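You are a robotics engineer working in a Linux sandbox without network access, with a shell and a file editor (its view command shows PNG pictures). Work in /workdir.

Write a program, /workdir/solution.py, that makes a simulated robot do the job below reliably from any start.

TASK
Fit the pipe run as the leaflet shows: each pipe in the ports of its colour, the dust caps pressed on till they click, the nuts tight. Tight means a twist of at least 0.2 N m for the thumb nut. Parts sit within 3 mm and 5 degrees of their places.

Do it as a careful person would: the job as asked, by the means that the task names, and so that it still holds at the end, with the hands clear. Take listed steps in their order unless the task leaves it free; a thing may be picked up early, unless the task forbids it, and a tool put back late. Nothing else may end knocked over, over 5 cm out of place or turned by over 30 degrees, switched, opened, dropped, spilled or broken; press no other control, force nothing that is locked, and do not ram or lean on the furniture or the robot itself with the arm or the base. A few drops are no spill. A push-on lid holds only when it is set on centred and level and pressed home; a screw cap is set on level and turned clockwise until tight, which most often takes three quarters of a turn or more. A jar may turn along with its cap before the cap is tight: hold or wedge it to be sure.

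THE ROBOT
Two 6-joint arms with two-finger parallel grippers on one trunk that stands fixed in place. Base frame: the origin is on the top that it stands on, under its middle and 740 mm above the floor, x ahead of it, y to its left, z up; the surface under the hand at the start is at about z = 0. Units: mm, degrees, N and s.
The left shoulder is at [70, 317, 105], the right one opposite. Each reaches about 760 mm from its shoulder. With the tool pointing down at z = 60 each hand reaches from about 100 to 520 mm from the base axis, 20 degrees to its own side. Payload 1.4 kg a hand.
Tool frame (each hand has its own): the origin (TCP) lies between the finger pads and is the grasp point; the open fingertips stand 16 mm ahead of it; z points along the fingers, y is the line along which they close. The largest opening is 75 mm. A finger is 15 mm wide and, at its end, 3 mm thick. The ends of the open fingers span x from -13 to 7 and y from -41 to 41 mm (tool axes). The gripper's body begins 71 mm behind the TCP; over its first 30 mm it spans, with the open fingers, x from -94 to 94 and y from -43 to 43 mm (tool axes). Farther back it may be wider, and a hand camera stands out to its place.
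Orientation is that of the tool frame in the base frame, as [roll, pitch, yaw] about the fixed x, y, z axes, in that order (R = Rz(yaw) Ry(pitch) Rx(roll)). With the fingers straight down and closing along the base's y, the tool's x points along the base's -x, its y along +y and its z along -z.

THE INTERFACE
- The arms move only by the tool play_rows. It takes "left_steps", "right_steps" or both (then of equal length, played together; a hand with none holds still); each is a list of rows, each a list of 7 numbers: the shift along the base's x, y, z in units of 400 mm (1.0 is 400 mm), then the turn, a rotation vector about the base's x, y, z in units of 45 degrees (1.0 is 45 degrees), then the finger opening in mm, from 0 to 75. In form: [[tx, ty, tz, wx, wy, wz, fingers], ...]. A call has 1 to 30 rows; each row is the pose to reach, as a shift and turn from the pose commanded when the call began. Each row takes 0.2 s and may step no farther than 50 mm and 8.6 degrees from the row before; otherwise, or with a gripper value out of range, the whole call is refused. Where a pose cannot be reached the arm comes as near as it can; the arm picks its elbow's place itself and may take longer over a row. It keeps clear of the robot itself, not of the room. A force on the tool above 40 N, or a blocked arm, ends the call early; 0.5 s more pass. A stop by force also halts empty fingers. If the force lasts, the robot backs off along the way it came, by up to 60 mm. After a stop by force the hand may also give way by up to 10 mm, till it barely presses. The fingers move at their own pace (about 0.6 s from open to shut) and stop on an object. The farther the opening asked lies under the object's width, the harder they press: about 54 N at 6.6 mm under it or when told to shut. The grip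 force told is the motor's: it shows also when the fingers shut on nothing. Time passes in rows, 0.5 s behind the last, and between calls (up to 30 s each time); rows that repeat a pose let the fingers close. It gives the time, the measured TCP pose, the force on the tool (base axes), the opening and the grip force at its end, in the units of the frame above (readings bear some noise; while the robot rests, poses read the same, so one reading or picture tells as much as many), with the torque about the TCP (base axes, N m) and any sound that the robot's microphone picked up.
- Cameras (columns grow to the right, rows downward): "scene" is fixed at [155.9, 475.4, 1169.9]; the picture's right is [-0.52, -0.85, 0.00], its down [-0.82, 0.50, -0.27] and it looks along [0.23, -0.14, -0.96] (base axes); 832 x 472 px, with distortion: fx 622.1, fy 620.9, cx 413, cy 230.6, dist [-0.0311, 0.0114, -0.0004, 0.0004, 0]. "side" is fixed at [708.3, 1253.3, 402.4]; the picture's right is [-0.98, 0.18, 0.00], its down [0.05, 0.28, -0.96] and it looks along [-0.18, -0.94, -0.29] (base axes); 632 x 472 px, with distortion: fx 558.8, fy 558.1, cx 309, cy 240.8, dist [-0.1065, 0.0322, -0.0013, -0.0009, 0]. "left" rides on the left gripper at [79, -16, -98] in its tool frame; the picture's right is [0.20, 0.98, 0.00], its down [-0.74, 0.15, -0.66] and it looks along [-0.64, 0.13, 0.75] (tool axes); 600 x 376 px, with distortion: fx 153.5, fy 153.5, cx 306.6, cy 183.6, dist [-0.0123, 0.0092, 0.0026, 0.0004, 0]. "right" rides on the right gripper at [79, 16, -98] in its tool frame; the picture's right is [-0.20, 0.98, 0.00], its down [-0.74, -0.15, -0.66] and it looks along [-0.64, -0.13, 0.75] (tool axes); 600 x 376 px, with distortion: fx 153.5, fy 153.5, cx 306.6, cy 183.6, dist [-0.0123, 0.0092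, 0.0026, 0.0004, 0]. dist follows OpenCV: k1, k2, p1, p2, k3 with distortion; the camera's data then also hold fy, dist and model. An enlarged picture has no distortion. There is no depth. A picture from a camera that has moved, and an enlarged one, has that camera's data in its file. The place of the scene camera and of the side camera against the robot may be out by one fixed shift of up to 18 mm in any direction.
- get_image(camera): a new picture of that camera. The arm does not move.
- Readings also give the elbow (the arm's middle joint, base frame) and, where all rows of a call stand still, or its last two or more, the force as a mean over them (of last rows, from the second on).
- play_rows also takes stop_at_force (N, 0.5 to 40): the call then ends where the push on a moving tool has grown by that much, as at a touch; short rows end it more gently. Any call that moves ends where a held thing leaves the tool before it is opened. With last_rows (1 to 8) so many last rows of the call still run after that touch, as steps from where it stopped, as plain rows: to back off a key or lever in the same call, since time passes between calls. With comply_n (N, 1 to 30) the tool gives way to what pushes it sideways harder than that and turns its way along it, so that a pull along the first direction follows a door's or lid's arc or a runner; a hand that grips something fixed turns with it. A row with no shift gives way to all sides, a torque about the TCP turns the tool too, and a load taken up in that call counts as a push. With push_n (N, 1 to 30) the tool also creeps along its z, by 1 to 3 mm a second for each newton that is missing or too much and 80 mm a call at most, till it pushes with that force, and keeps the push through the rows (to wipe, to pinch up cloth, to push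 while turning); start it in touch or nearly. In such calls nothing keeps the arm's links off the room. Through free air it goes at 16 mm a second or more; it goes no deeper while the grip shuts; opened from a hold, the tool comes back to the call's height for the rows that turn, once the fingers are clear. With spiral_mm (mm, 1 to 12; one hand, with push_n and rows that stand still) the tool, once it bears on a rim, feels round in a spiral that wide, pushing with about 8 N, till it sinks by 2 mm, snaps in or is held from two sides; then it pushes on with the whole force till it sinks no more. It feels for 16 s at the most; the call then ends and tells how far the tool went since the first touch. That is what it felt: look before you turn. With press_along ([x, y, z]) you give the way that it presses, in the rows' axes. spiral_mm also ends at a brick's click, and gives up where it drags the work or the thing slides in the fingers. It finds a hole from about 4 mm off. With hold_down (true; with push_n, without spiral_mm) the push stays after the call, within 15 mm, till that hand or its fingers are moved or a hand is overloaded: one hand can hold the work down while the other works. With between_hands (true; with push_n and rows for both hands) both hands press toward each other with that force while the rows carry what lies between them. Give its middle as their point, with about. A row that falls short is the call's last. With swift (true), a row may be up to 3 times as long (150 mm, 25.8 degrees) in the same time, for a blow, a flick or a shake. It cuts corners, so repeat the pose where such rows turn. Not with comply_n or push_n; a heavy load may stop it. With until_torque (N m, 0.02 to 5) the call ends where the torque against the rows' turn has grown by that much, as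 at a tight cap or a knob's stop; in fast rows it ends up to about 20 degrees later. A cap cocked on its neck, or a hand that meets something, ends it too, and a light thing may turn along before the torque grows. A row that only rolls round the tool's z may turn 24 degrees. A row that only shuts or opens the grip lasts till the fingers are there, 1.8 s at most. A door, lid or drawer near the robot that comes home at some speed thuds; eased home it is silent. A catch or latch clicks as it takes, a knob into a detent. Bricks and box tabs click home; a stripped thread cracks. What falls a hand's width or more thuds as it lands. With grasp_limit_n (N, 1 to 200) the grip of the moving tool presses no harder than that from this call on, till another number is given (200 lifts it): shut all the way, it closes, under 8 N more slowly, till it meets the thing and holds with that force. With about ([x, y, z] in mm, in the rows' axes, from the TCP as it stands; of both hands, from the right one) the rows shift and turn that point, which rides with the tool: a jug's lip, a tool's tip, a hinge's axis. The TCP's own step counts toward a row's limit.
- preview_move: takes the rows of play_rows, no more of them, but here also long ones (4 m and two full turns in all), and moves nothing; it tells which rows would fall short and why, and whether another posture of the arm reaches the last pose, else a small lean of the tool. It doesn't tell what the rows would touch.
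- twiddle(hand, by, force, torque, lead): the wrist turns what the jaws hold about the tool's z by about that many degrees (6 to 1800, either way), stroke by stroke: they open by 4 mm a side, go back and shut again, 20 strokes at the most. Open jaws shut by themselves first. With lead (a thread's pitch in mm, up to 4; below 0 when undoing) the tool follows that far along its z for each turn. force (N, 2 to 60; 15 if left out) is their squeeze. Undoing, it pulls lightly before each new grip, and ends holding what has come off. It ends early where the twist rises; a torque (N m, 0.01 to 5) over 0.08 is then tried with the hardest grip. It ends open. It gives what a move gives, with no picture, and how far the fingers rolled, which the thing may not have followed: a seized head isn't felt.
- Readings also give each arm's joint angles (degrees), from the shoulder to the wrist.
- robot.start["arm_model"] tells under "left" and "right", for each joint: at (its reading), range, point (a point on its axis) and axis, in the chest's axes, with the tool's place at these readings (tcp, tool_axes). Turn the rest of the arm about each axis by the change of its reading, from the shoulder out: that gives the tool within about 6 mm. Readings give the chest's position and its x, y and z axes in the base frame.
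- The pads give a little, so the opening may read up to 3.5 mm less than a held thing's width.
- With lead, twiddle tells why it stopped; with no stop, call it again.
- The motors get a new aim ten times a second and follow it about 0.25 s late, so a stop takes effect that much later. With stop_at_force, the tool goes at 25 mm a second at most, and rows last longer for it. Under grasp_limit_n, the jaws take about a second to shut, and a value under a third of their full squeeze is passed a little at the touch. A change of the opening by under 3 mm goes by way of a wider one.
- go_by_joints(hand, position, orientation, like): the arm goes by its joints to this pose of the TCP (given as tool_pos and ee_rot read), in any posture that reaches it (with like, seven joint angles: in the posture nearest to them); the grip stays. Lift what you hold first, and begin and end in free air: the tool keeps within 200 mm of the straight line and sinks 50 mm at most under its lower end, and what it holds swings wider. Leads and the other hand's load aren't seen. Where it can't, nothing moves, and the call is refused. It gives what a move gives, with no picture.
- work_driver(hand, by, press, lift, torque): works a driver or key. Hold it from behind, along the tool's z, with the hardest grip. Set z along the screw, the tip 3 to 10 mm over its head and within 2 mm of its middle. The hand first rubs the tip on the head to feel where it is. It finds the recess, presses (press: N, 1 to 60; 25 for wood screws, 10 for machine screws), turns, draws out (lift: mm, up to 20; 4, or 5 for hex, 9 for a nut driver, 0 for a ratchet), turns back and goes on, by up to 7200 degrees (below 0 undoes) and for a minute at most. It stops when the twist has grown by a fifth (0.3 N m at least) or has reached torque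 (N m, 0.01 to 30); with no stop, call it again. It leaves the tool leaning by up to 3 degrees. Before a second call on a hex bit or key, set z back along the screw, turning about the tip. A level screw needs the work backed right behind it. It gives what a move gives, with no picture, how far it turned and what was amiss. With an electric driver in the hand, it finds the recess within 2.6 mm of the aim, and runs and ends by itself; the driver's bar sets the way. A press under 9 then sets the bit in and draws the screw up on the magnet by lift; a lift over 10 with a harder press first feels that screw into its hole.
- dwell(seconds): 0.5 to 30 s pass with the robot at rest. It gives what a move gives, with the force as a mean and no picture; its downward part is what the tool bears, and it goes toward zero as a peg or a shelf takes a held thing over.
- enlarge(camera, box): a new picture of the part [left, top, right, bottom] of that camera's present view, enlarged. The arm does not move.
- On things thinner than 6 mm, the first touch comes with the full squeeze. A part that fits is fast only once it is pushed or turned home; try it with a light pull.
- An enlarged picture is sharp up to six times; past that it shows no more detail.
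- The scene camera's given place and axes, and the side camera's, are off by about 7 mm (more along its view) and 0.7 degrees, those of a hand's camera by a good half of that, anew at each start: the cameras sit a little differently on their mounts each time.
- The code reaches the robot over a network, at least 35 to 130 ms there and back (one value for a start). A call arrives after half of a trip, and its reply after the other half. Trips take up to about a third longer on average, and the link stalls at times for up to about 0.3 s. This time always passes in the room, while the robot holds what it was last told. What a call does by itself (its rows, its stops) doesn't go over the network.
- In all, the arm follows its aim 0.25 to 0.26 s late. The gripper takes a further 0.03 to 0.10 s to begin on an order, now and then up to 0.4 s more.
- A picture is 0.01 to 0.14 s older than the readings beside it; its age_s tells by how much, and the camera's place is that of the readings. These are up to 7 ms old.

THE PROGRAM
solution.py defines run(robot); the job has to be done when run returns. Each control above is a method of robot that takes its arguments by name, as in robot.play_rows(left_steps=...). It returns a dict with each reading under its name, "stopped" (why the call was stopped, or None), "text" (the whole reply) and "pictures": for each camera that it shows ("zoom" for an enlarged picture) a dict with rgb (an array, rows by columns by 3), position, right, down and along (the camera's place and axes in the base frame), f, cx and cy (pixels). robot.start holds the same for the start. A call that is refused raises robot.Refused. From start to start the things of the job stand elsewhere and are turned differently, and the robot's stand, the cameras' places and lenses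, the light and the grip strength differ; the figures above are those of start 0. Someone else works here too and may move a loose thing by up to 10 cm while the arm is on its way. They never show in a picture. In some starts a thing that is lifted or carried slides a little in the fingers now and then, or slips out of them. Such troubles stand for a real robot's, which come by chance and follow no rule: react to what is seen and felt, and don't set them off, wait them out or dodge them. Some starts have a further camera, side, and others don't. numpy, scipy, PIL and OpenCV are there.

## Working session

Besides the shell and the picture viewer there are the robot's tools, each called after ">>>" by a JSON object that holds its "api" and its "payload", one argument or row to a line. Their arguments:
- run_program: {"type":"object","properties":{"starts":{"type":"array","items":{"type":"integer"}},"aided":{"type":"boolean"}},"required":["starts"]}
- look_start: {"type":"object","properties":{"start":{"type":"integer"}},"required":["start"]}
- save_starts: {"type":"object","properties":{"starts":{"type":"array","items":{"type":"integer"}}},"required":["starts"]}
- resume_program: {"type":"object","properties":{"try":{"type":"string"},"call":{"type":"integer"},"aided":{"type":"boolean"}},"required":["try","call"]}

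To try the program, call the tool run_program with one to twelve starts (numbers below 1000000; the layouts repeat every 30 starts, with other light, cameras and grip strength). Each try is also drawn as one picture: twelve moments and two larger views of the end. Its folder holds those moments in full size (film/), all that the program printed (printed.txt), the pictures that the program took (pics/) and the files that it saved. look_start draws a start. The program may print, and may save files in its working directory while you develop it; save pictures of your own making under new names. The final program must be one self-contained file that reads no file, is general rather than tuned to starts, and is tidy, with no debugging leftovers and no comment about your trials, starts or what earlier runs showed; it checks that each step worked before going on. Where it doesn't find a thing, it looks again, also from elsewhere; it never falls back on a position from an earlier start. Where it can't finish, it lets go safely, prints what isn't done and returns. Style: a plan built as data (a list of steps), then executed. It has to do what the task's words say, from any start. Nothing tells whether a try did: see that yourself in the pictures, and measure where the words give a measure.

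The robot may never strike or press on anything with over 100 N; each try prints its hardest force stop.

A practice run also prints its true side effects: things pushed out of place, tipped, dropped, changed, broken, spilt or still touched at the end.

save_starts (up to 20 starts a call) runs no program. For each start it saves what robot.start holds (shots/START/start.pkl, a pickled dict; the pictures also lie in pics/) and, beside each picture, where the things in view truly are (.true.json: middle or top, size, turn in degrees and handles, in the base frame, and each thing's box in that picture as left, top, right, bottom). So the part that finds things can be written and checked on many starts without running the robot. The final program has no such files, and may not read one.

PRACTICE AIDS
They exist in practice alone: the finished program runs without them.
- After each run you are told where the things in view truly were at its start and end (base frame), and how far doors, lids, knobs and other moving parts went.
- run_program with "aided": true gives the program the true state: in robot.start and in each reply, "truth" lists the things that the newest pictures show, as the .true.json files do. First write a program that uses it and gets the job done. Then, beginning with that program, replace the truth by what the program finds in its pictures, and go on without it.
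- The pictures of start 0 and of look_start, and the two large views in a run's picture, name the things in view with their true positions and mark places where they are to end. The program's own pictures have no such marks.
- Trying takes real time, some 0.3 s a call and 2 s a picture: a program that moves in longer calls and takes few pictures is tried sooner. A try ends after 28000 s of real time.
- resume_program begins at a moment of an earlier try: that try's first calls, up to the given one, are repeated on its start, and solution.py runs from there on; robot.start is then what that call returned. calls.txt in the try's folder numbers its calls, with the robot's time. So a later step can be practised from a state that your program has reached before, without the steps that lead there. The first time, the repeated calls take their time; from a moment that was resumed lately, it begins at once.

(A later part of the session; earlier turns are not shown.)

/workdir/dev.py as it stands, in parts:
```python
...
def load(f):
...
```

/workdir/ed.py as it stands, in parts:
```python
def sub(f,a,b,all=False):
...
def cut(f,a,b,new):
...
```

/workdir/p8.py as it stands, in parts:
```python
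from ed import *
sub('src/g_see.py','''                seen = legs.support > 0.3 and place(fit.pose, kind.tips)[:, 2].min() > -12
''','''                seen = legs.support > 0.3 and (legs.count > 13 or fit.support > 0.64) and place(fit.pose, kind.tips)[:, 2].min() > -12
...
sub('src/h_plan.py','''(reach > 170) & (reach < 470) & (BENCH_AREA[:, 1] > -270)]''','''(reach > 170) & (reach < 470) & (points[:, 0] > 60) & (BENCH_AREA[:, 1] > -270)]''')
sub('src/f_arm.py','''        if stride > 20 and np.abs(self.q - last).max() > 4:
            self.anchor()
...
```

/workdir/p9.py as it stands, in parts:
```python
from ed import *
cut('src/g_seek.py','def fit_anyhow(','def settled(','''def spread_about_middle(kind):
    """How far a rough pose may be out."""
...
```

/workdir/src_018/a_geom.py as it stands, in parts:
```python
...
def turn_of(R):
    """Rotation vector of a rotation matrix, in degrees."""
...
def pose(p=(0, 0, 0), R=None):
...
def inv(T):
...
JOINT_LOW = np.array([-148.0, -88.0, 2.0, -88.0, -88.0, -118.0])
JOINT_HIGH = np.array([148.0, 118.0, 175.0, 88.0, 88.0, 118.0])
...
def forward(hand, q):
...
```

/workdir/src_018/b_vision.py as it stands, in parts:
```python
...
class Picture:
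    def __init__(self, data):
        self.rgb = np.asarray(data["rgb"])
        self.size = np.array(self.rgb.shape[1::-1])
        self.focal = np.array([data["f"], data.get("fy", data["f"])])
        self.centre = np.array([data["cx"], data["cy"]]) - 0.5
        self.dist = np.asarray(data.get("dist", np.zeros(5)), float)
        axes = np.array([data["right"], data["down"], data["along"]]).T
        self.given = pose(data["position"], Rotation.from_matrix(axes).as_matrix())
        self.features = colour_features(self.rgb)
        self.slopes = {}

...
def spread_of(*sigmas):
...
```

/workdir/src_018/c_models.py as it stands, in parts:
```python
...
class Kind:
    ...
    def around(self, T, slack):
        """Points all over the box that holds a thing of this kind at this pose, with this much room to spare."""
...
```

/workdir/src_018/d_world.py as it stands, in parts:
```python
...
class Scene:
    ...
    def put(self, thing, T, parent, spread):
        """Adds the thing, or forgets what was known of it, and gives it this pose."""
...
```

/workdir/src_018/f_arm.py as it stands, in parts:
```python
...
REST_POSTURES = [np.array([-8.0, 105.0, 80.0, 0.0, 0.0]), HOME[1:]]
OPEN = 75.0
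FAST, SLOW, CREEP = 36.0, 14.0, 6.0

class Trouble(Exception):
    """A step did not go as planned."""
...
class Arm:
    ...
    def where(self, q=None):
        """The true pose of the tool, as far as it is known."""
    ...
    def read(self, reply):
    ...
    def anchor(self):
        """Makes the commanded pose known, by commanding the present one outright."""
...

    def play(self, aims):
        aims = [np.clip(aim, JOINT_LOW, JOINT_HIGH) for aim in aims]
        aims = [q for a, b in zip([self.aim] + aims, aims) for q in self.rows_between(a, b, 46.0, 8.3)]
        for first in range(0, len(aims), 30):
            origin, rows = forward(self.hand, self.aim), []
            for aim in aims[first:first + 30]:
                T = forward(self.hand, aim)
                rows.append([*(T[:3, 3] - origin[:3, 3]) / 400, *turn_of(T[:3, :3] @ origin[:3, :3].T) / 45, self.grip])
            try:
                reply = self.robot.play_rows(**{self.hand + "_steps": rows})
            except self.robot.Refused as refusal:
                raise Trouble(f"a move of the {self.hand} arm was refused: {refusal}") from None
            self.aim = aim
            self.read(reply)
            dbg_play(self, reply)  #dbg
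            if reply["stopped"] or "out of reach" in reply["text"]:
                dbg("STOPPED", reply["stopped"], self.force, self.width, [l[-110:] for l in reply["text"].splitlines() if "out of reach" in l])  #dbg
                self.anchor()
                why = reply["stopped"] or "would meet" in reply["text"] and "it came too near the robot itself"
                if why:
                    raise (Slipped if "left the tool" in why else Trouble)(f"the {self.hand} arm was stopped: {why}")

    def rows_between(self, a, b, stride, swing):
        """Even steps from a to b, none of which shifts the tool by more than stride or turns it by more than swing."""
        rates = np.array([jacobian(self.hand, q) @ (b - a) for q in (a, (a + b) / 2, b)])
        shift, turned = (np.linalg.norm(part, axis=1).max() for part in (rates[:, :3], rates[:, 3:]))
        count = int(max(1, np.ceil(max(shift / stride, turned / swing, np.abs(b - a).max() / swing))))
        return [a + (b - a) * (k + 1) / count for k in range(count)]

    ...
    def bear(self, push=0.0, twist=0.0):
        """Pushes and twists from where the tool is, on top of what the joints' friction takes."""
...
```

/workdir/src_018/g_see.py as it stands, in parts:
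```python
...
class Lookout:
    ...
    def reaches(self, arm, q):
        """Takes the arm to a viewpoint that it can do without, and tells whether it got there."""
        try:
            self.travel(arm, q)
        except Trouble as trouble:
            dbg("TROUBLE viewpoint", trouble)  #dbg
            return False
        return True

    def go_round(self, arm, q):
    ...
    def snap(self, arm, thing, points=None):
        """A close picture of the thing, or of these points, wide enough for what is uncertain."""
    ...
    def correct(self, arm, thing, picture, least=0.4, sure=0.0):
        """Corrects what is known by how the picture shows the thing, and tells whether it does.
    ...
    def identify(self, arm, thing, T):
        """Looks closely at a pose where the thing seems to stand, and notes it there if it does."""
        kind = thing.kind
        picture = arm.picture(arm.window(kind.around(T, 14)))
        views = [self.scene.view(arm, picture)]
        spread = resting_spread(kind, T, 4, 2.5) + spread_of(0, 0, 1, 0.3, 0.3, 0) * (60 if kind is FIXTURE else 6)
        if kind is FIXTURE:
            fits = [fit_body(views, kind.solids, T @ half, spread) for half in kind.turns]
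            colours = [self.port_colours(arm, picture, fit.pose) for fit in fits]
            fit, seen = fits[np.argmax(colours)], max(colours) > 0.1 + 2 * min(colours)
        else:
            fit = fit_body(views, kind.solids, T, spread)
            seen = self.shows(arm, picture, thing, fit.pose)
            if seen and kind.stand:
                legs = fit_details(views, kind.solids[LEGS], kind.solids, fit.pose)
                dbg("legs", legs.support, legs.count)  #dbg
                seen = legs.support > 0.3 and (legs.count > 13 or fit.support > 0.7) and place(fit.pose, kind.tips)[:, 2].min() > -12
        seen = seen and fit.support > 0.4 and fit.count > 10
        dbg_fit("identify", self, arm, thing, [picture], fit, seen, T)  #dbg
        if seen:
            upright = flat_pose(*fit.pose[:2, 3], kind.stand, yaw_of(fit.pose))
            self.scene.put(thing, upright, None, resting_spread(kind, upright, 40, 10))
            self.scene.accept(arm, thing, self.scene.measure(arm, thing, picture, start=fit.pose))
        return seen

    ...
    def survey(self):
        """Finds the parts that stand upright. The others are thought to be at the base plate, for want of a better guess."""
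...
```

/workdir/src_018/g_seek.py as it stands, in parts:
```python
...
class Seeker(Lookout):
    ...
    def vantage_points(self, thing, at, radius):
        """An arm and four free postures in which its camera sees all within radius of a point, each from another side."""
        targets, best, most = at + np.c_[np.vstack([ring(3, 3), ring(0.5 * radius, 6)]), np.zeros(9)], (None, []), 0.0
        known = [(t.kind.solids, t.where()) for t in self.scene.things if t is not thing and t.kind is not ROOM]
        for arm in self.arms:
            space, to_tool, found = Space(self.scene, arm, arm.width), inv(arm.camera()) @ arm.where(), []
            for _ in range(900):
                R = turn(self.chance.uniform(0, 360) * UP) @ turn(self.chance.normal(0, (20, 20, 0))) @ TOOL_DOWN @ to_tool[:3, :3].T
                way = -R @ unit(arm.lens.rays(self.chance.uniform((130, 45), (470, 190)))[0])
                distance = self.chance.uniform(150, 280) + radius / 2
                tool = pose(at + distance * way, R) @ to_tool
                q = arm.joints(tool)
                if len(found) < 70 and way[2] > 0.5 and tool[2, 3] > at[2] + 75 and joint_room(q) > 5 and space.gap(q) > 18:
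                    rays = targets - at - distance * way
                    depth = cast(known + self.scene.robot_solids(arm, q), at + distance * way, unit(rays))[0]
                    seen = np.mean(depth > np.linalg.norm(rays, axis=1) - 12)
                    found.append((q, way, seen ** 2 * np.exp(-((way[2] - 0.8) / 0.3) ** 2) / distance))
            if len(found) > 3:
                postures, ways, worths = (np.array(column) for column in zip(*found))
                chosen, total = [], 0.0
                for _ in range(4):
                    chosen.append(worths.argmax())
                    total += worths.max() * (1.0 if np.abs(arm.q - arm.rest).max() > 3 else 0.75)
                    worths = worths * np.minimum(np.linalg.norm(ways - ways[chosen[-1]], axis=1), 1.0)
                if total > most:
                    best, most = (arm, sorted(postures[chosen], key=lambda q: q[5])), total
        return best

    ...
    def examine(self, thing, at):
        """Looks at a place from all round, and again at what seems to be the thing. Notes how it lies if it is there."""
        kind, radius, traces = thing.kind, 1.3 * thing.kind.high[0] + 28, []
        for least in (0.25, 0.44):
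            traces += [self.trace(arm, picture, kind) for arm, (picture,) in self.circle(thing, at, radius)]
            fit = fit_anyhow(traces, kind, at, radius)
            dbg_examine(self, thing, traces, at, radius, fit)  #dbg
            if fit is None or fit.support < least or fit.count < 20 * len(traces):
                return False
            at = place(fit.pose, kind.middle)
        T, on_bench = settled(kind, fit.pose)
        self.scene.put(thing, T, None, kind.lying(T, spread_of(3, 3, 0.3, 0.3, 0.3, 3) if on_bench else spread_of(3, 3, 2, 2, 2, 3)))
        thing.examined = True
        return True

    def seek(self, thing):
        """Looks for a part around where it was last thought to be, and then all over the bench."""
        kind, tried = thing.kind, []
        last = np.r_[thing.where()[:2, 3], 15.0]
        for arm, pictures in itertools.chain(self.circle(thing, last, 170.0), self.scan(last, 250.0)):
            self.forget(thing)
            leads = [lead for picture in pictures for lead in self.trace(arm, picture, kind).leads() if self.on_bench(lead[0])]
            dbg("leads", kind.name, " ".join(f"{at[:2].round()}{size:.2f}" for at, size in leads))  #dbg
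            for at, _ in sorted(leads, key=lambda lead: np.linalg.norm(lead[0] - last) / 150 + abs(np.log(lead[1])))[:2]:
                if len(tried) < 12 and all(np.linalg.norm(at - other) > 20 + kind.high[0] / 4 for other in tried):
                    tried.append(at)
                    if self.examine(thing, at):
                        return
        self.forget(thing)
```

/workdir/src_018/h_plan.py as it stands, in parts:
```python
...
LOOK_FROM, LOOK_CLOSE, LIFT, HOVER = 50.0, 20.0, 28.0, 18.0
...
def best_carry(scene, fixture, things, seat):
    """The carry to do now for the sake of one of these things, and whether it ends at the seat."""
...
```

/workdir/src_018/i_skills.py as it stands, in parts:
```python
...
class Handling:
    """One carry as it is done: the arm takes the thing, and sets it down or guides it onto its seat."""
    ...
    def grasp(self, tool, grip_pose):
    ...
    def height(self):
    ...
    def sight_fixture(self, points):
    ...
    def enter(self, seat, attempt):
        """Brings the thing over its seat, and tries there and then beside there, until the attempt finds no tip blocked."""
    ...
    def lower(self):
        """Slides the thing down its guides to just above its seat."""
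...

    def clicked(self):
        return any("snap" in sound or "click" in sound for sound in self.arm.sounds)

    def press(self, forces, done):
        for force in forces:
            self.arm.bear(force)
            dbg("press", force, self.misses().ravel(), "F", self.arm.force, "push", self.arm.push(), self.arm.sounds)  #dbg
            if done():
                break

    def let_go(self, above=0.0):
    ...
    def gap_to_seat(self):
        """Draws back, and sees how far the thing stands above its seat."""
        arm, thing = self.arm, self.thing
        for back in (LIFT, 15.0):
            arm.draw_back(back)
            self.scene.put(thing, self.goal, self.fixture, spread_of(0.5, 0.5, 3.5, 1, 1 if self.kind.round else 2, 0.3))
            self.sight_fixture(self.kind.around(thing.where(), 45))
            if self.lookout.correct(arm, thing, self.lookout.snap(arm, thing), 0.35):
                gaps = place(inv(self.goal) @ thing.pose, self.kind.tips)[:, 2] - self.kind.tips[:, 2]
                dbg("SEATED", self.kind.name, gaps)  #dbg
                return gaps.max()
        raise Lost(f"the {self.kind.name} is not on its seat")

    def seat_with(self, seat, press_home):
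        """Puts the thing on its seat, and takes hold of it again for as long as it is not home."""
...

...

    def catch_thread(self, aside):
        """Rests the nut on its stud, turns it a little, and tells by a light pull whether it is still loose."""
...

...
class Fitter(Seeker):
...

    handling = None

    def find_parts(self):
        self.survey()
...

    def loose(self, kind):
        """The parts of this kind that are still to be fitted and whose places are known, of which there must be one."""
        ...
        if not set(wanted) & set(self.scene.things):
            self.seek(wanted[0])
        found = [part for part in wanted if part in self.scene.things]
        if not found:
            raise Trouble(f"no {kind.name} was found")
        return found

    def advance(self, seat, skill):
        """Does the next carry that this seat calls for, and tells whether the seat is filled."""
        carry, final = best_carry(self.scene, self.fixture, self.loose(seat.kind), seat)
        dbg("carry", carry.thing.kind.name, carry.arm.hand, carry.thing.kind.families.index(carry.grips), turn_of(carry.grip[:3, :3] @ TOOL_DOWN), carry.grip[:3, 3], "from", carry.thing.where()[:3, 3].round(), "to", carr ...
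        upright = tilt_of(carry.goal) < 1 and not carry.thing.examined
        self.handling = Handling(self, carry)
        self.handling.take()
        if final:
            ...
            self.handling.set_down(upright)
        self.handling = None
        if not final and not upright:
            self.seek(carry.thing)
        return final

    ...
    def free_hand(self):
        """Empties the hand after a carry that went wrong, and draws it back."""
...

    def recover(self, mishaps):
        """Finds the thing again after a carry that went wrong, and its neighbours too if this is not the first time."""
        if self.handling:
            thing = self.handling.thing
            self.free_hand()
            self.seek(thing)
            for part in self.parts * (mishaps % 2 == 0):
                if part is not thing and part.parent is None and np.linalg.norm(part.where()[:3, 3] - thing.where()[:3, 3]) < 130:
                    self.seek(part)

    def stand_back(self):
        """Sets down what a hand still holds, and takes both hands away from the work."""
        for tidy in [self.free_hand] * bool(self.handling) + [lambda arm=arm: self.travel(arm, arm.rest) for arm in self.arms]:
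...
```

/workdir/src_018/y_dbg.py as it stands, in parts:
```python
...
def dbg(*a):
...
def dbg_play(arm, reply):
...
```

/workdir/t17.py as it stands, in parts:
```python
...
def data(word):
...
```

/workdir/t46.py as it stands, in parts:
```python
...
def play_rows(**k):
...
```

```bash
cd /workdir && cat > t62.py <<'E'
import pickle,glob,numpy as np
np.set_printoptions(precision=1,suppress=True,linewidth=200)
rows=[]
for d in sorted(glob.glob('runs/01[78]_start*')):
    P=pickle.load(open(d+'/log.pkl','rb'))['plays']
    for i,p in enumerate(P[:-3]):
        if 'heard: snap' in p['text']:
            a,b,c=P[i],P[i+1],P[i+2]
            rows.append((b['T'][2,3]-a['T'][2,3],d[5:],a['call'],a['force'],b['force'],c['force'],b['T'][:3,3]-a['T'][:3,3],c['T'][:3,3]-b['T'][:3,3],'POP'*('pop' in b['text'])))
rows.sort(key=lambda r:-r[0])
for r in rows[:12]+rows[len(rows)//2:len(rows)//2+3]+rows[-3:]: print(*r[1:])
print(len(rows))
E
python3 t62.py
```

```text
018_start10 99 [3.8 2.3 3.4] [-2.6 -1.2 -3.5] [7.7 5.2 1.4] [ 2.1  1.4 30.6] [-2.5 -2.2 -9.9] 
018_start5 195 [-1.9 -2.4  0.1] [2.4 5.5 0.6] [ 4.8 10.   2.3] [-1.9 -3.  30.2] [ -1.2  -4.4 -13. ] 
018_start39 116 [ 0.2 -0.6  2.5] [-0.8  0.9 -3.3] [ 4.3 -0.1  1.4] [-1.2 -4.4 27.8] [-0.5 -1.6 -7.1] 
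017_start1 157 [ 0.9 -0.3  0.6] [-1.1  0.1 -3.4] [ 7.3 -3.2  2.2] [ 1.4 -1.  26.9] [-4.2  4.7 -5.6] 
017_start9 128 [ 0.5 -0.2  0.8] [ 0.   1.9 -3.3] [ 5.5 -1.8  1.5] [-1.6 -5.  26.8] [-0.9 -0.6 -6.6] 
017_start9 220 [0.1 1.6 0.7] [ 1.8  1.2 -3.7] [ 1.2 -2.8  2.2] [-10.6  -8.7  24.7] [ 0.4  1.5 -7.2] 
018_start0 294 [0.3 0.7 0.9] [ 0.8  1.7 -3.3] [ 4.1 -4.2 -0.1] [  1.  -14.2  22.4] [-1.4  4.3 -6.2] 
017_start0 81 [ 2.3  1.1 14. ] [10.3  2.4  4.5] [7.8 1.4 2.5] [0.9 0.1 2.3] [-1.4 -0.3 -2.4] 
018_start30 200 [-4.7 -1.3 11.1] [2.2 1.2 1.9] [3.4 0.8 1.4] [ 1.1 -0.4  2. ] [-0.1 -0.1 -0.1] 
018_start9 117 [ 0.  -0.7 11.9] [-0.9 -0.8  1.9] [3.1 0.  0.8] [-0.5 -0.6  2. ] [0.1 0.  0.3] POP
017_start13 224 [ 0.9 -0.2 14. ] [-3.   0.7  0.1] [-1.7  1.  -0.6] [1.5 0.6 2. ] [0.  0.2 0.1] 
017_start6 169 [-1.7  0.  15.5] [-0.4 -0.3  1.2] [2.  1.1 1. ] [2.4 0.2 1.9] [ 0.1 -0.2  0.3] 
017_start6 129 [ 1.6  1.4 12.5] [-1.9 -2.9 -0.8] [-1.  -1.4  0. ] [ 0.4 -0.   0.9] [0.1 0.1 0.1] 
017_start16 131 [ 0.7  1.5 11.6] [1.2 1.1 1.4] [ 0.   0.3 -0.2] [0.  0.  0.9] [0.1 0.1 0.1] 
018_start12 164 [ 1.6  0.6 11.2] [-1.8 -2.2 -2.5] [-0.4  0.3  0.4] [0.6 0.1 0.9] [0.1 0.1 0.1] 
018_start2 126 [-0.9 -0.4  9. ] [-2.6 -0.5 -0.9] [-1.5  0.1 -0.8] [ 0. -0.  0.] [ 0. -0.  0.] 
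017_start16 92 [ 1.8  0.  10.5] [-0.2  0.8  0.1] [ 0.7  0.  -0.2] [ 0.8 -0.  -0.2] [0. 0. 0.] 
018_start30 108 [-5.3 -0.4 10.1] [-0.2 -1.3  0.2] [3.4 0.4 0.4] [ 0.5 -0.7 -0.6] [0.9 0.2 1.4] 
95
```

```bash
cd /workdir && cat > p11.py <<'E'
from ed import *
sub('src/b_vision.py','''        axes = np.array([data["right"], data["down"], data["along"]]).T
        self.given = pose(data["position"], Rotation.from_matrix(axes).as_matrix())
''','''        self.given = pose(data["position"], Rotation.from_matrix(np.array([data["right"], data["down"], data["along"]]).T).as_matrix())  #dbg
''')
# identify
sub('src/g_see.py','''        seen = seen and fit.support > 0.4 and fit.count > 10
''','''        seen = seen and fit.support > (0.52 if "block" in kind.name else 0.4) and fit.count > 10
''')
# vantage points
sub('src/g_seek.py','''            for _ in range(900):
''','''            for attempt in range(1500):
''')
sub('src/g_seek.py','''self.chance.uniform(150, 280) + radius / 2''','''self.chance.uniform(150, max(280, attempt / 2.5)) + radius / 2''')
sub('src/g_seek.py','''                if len(found) < 70 and way[2] > 0.5 and tool''','''                if len(found) < 70 and way[2] > 0.5 - attempt / 1e4 and tool''')
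sub('src/g_seek.py','''        thing.examined = True
        return True
''','''        return True
''')
sub('src/g_seek.py','''        kind, tried = thing.kind, []
''','''        kind, tried, thing.examined = thing.kind, [], True
''')
# play
cut('src/f_arm.py','    def play(self, aims):','    def rows_between(','''    def play(self, aims):
        """Commands these joint angles one after another. A nearly stretched arm is given more time to settle."""
        aims = [np.clip(aim, JOINT_LOW, JOINT_HIGH) for aim in aims]
        aims += aims[-1:] * 5 * int(min(self.q[2], aims[-1][2]) < STRETCHED)
        while aims:
            aims = [q for a, b in zip([self.aim] + aims, aims) for q in self.rows_between(a, b, 46.0, 8.3)]
            origin, rows = forward(self.hand, self.aim), []
            for aim in aims[:30]:
                T = forward(self.hand, aim)
                rows.append([*(T[:3, 3] - origin[:3, 3]) / 400, *turn_of(T[:3, :3] @ origin[:3, :3].T) / 45, self.grip])
            try:
                reply = self.robot.play_rows(**{self.hand + "_steps": rows})
            except self.robot.Refused as refusal:
                raise Trouble(f"a move of the {self.hand} arm was refused: {refusal}") from None
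            self.aim, aims = aim, aims[30:]
            self.read(reply)
            dbg_play(self, reply)  #dbg
            if reply["stopped"] or "out of reach" in reply["text"]:
                dbg("STOPPED", reply["stopped"], self.force, self.width, [l[-110:] for l in reply["text"].splitlines() if "out of reach" in l])  #dbg
                self.anchor()
                why = reply["stopped"] or "would meet" in reply["text"] and "it came too near the robot itself"
                if why:
                    raise (Slipped if "left the tool" in why else Trouble)(f"the {self.hand} arm was stopped: {why}")

''')
sub('src/f_arm.py','OPEN = 75.0\n','OPEN, STRETCHED = 75.0, 32.0\n')
# seat check, clicks
sub('src/i_skills.py','''            self.sight_fixture(self.kind.around(thing.where(), 45))
            if self.lookout.correct(arm, thing, self.lookout.snap(arm, thing), 0.35):
''','''            oriented = self.sight_fixture(self.kind.around(thing.where(), 45))
            if (oriented or back < LIFT) and self.lookout.correct(arm, thing, self.lookout.snap(arm, thing), 0.35):
''')
cut('src/i_skills.py','    def clicked(self):','    def press(','''    def clicks(self):
        """What has been heard of a catch: True each time that it took, and False each time that it popped open."""
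        return ["pop" not in sound for sound in self.arm.sounds if any(word in sound for word in ("snap", "click", "pop"))]

    def clicked(self):
        return self.clicks()[-1:] == [True]

''')
cut('src/i_skills.py','    def seat_with(','    def catch_thread(','''    def seat_with(self, seat, press_home, is_fast=lambda attempt: True):
        """Puts the thing on its seat, and takes hold of it again for as long as it is not home."""
        for attempt in range(4):
            self.enter(seat, self.slip_in)
            self.lower()
            press_home(attempt)
            held = self.thing.pose
            self.let_go()
            if self.gap_to_seat() < 2 + 0.4 * attempt and is_fast(attempt):
                self.scene.put(self.thing, self.goal, self.fixture, spread_of(0.4, 0.4, 0.7, 0.3, 0.3, 0.3))
                return
            self.grasp(self.thing.where() @ inv(held), inv(held))
        raise Trouble(f"the {self.kind.name} does not go home")

    def push_on(self, seat):
        def press_home(attempt):
            self.press((3, 6, 10) if attempt == 0 else (6, 12, 18), lambda: attempt == 0 and self.height() < 1)
        self.seat_with(seat, press_home)

    def click_on(self, seat):
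        def press_home(_):
            self.press((5, 9, 13, 18, 26), self.clicked)
            self.arm.bear(4)
        self.arm.sounds.clear()
        self.seat_with(seat, press_home, lambda attempt: self.clicked() or attempt > 1 and not self.clicks())

''')
# doubts
sub('src/i_skills.py','''    handling = None

''','''    handling, doubted = None, ()

''')
sub('src/i_skills.py','''            self.seek(wanted[0])
        found =''','''            self.seek(wanted[0])
        if not set(wanted) & set(self.scene.things):
            self.survey()
        found =''')
sub('src/i_skills.py','''        carry, final = best_carry(self.scene, self.fixture, self.loose(seat.kind), seat)
''','''        self.doubted = self.loose(seat.kind)
        carry, final = best_carry(self.scene, self.fixture, self.doubted, seat)
''')
sub('src/i_skills.py','''        self.handling = Handling(self, carry)
''','''        self.handling, self.doubted = Handling(self, carry), [carry.thing]
''')
sub('src/i_skills.py','''        self.handling = None
        if not final and not upright:
''','''        self.handling, self.doubted = None, ()
        if not final and not upright:
''')
cut('src/i_skills.py','    def recover(','    def stand_back(','''    def recover(self, mishaps):
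        """Looks for what was to be carried when something went wrong, and for its neighbours too if that was not the first time."""
        if self.handling:
            self.free_hand()
        doubted, self.doubted = self.doubted, ()
        for thing in doubted:
            self.seek(thing)
            for part in self.parts * (mishaps % 2 == 0):
                if part not in doubted and part.parent is None and np.linalg.norm(part.where()[:3, 3] - thing.where()[:3, 3]) < 130:
                    self.seek(part)

''')
E
python3 p11.py && grep -n "examined" src/*.py | cut -c1-170; python3 build.py && (timeout 400 python3 t21.py 0 10 2>&1 | tail -8)
```

```text
src/d_world.py:26:    A part that has been examined from all round may lie any way up."""
src/d_world.py:30:        self.slot, self.fitted, self.examined = None, False, False
src/d_world.py:36:        return self.kind.details if self.examined else self.kind.solids
src/g_seek.py:216:        kind, tried, thing.examined = thing.kind, [], True
src/i_skills.py:59:            self.sight(3.0, not self.thing.examined)
src/i_skills.py:454:        upright = tilt_of(carry.goal) < 1 and not carry.thing.examined
2765 lines
0 1801.2000000001874 875 36.88778877258301 []
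10 1553.2000000001613 701 33.87335801124573 []
```

```bash
cd /workdir && python3 build.py && rm -rf src_019 && cp -r src src_019
```

```text
2765 lines
```

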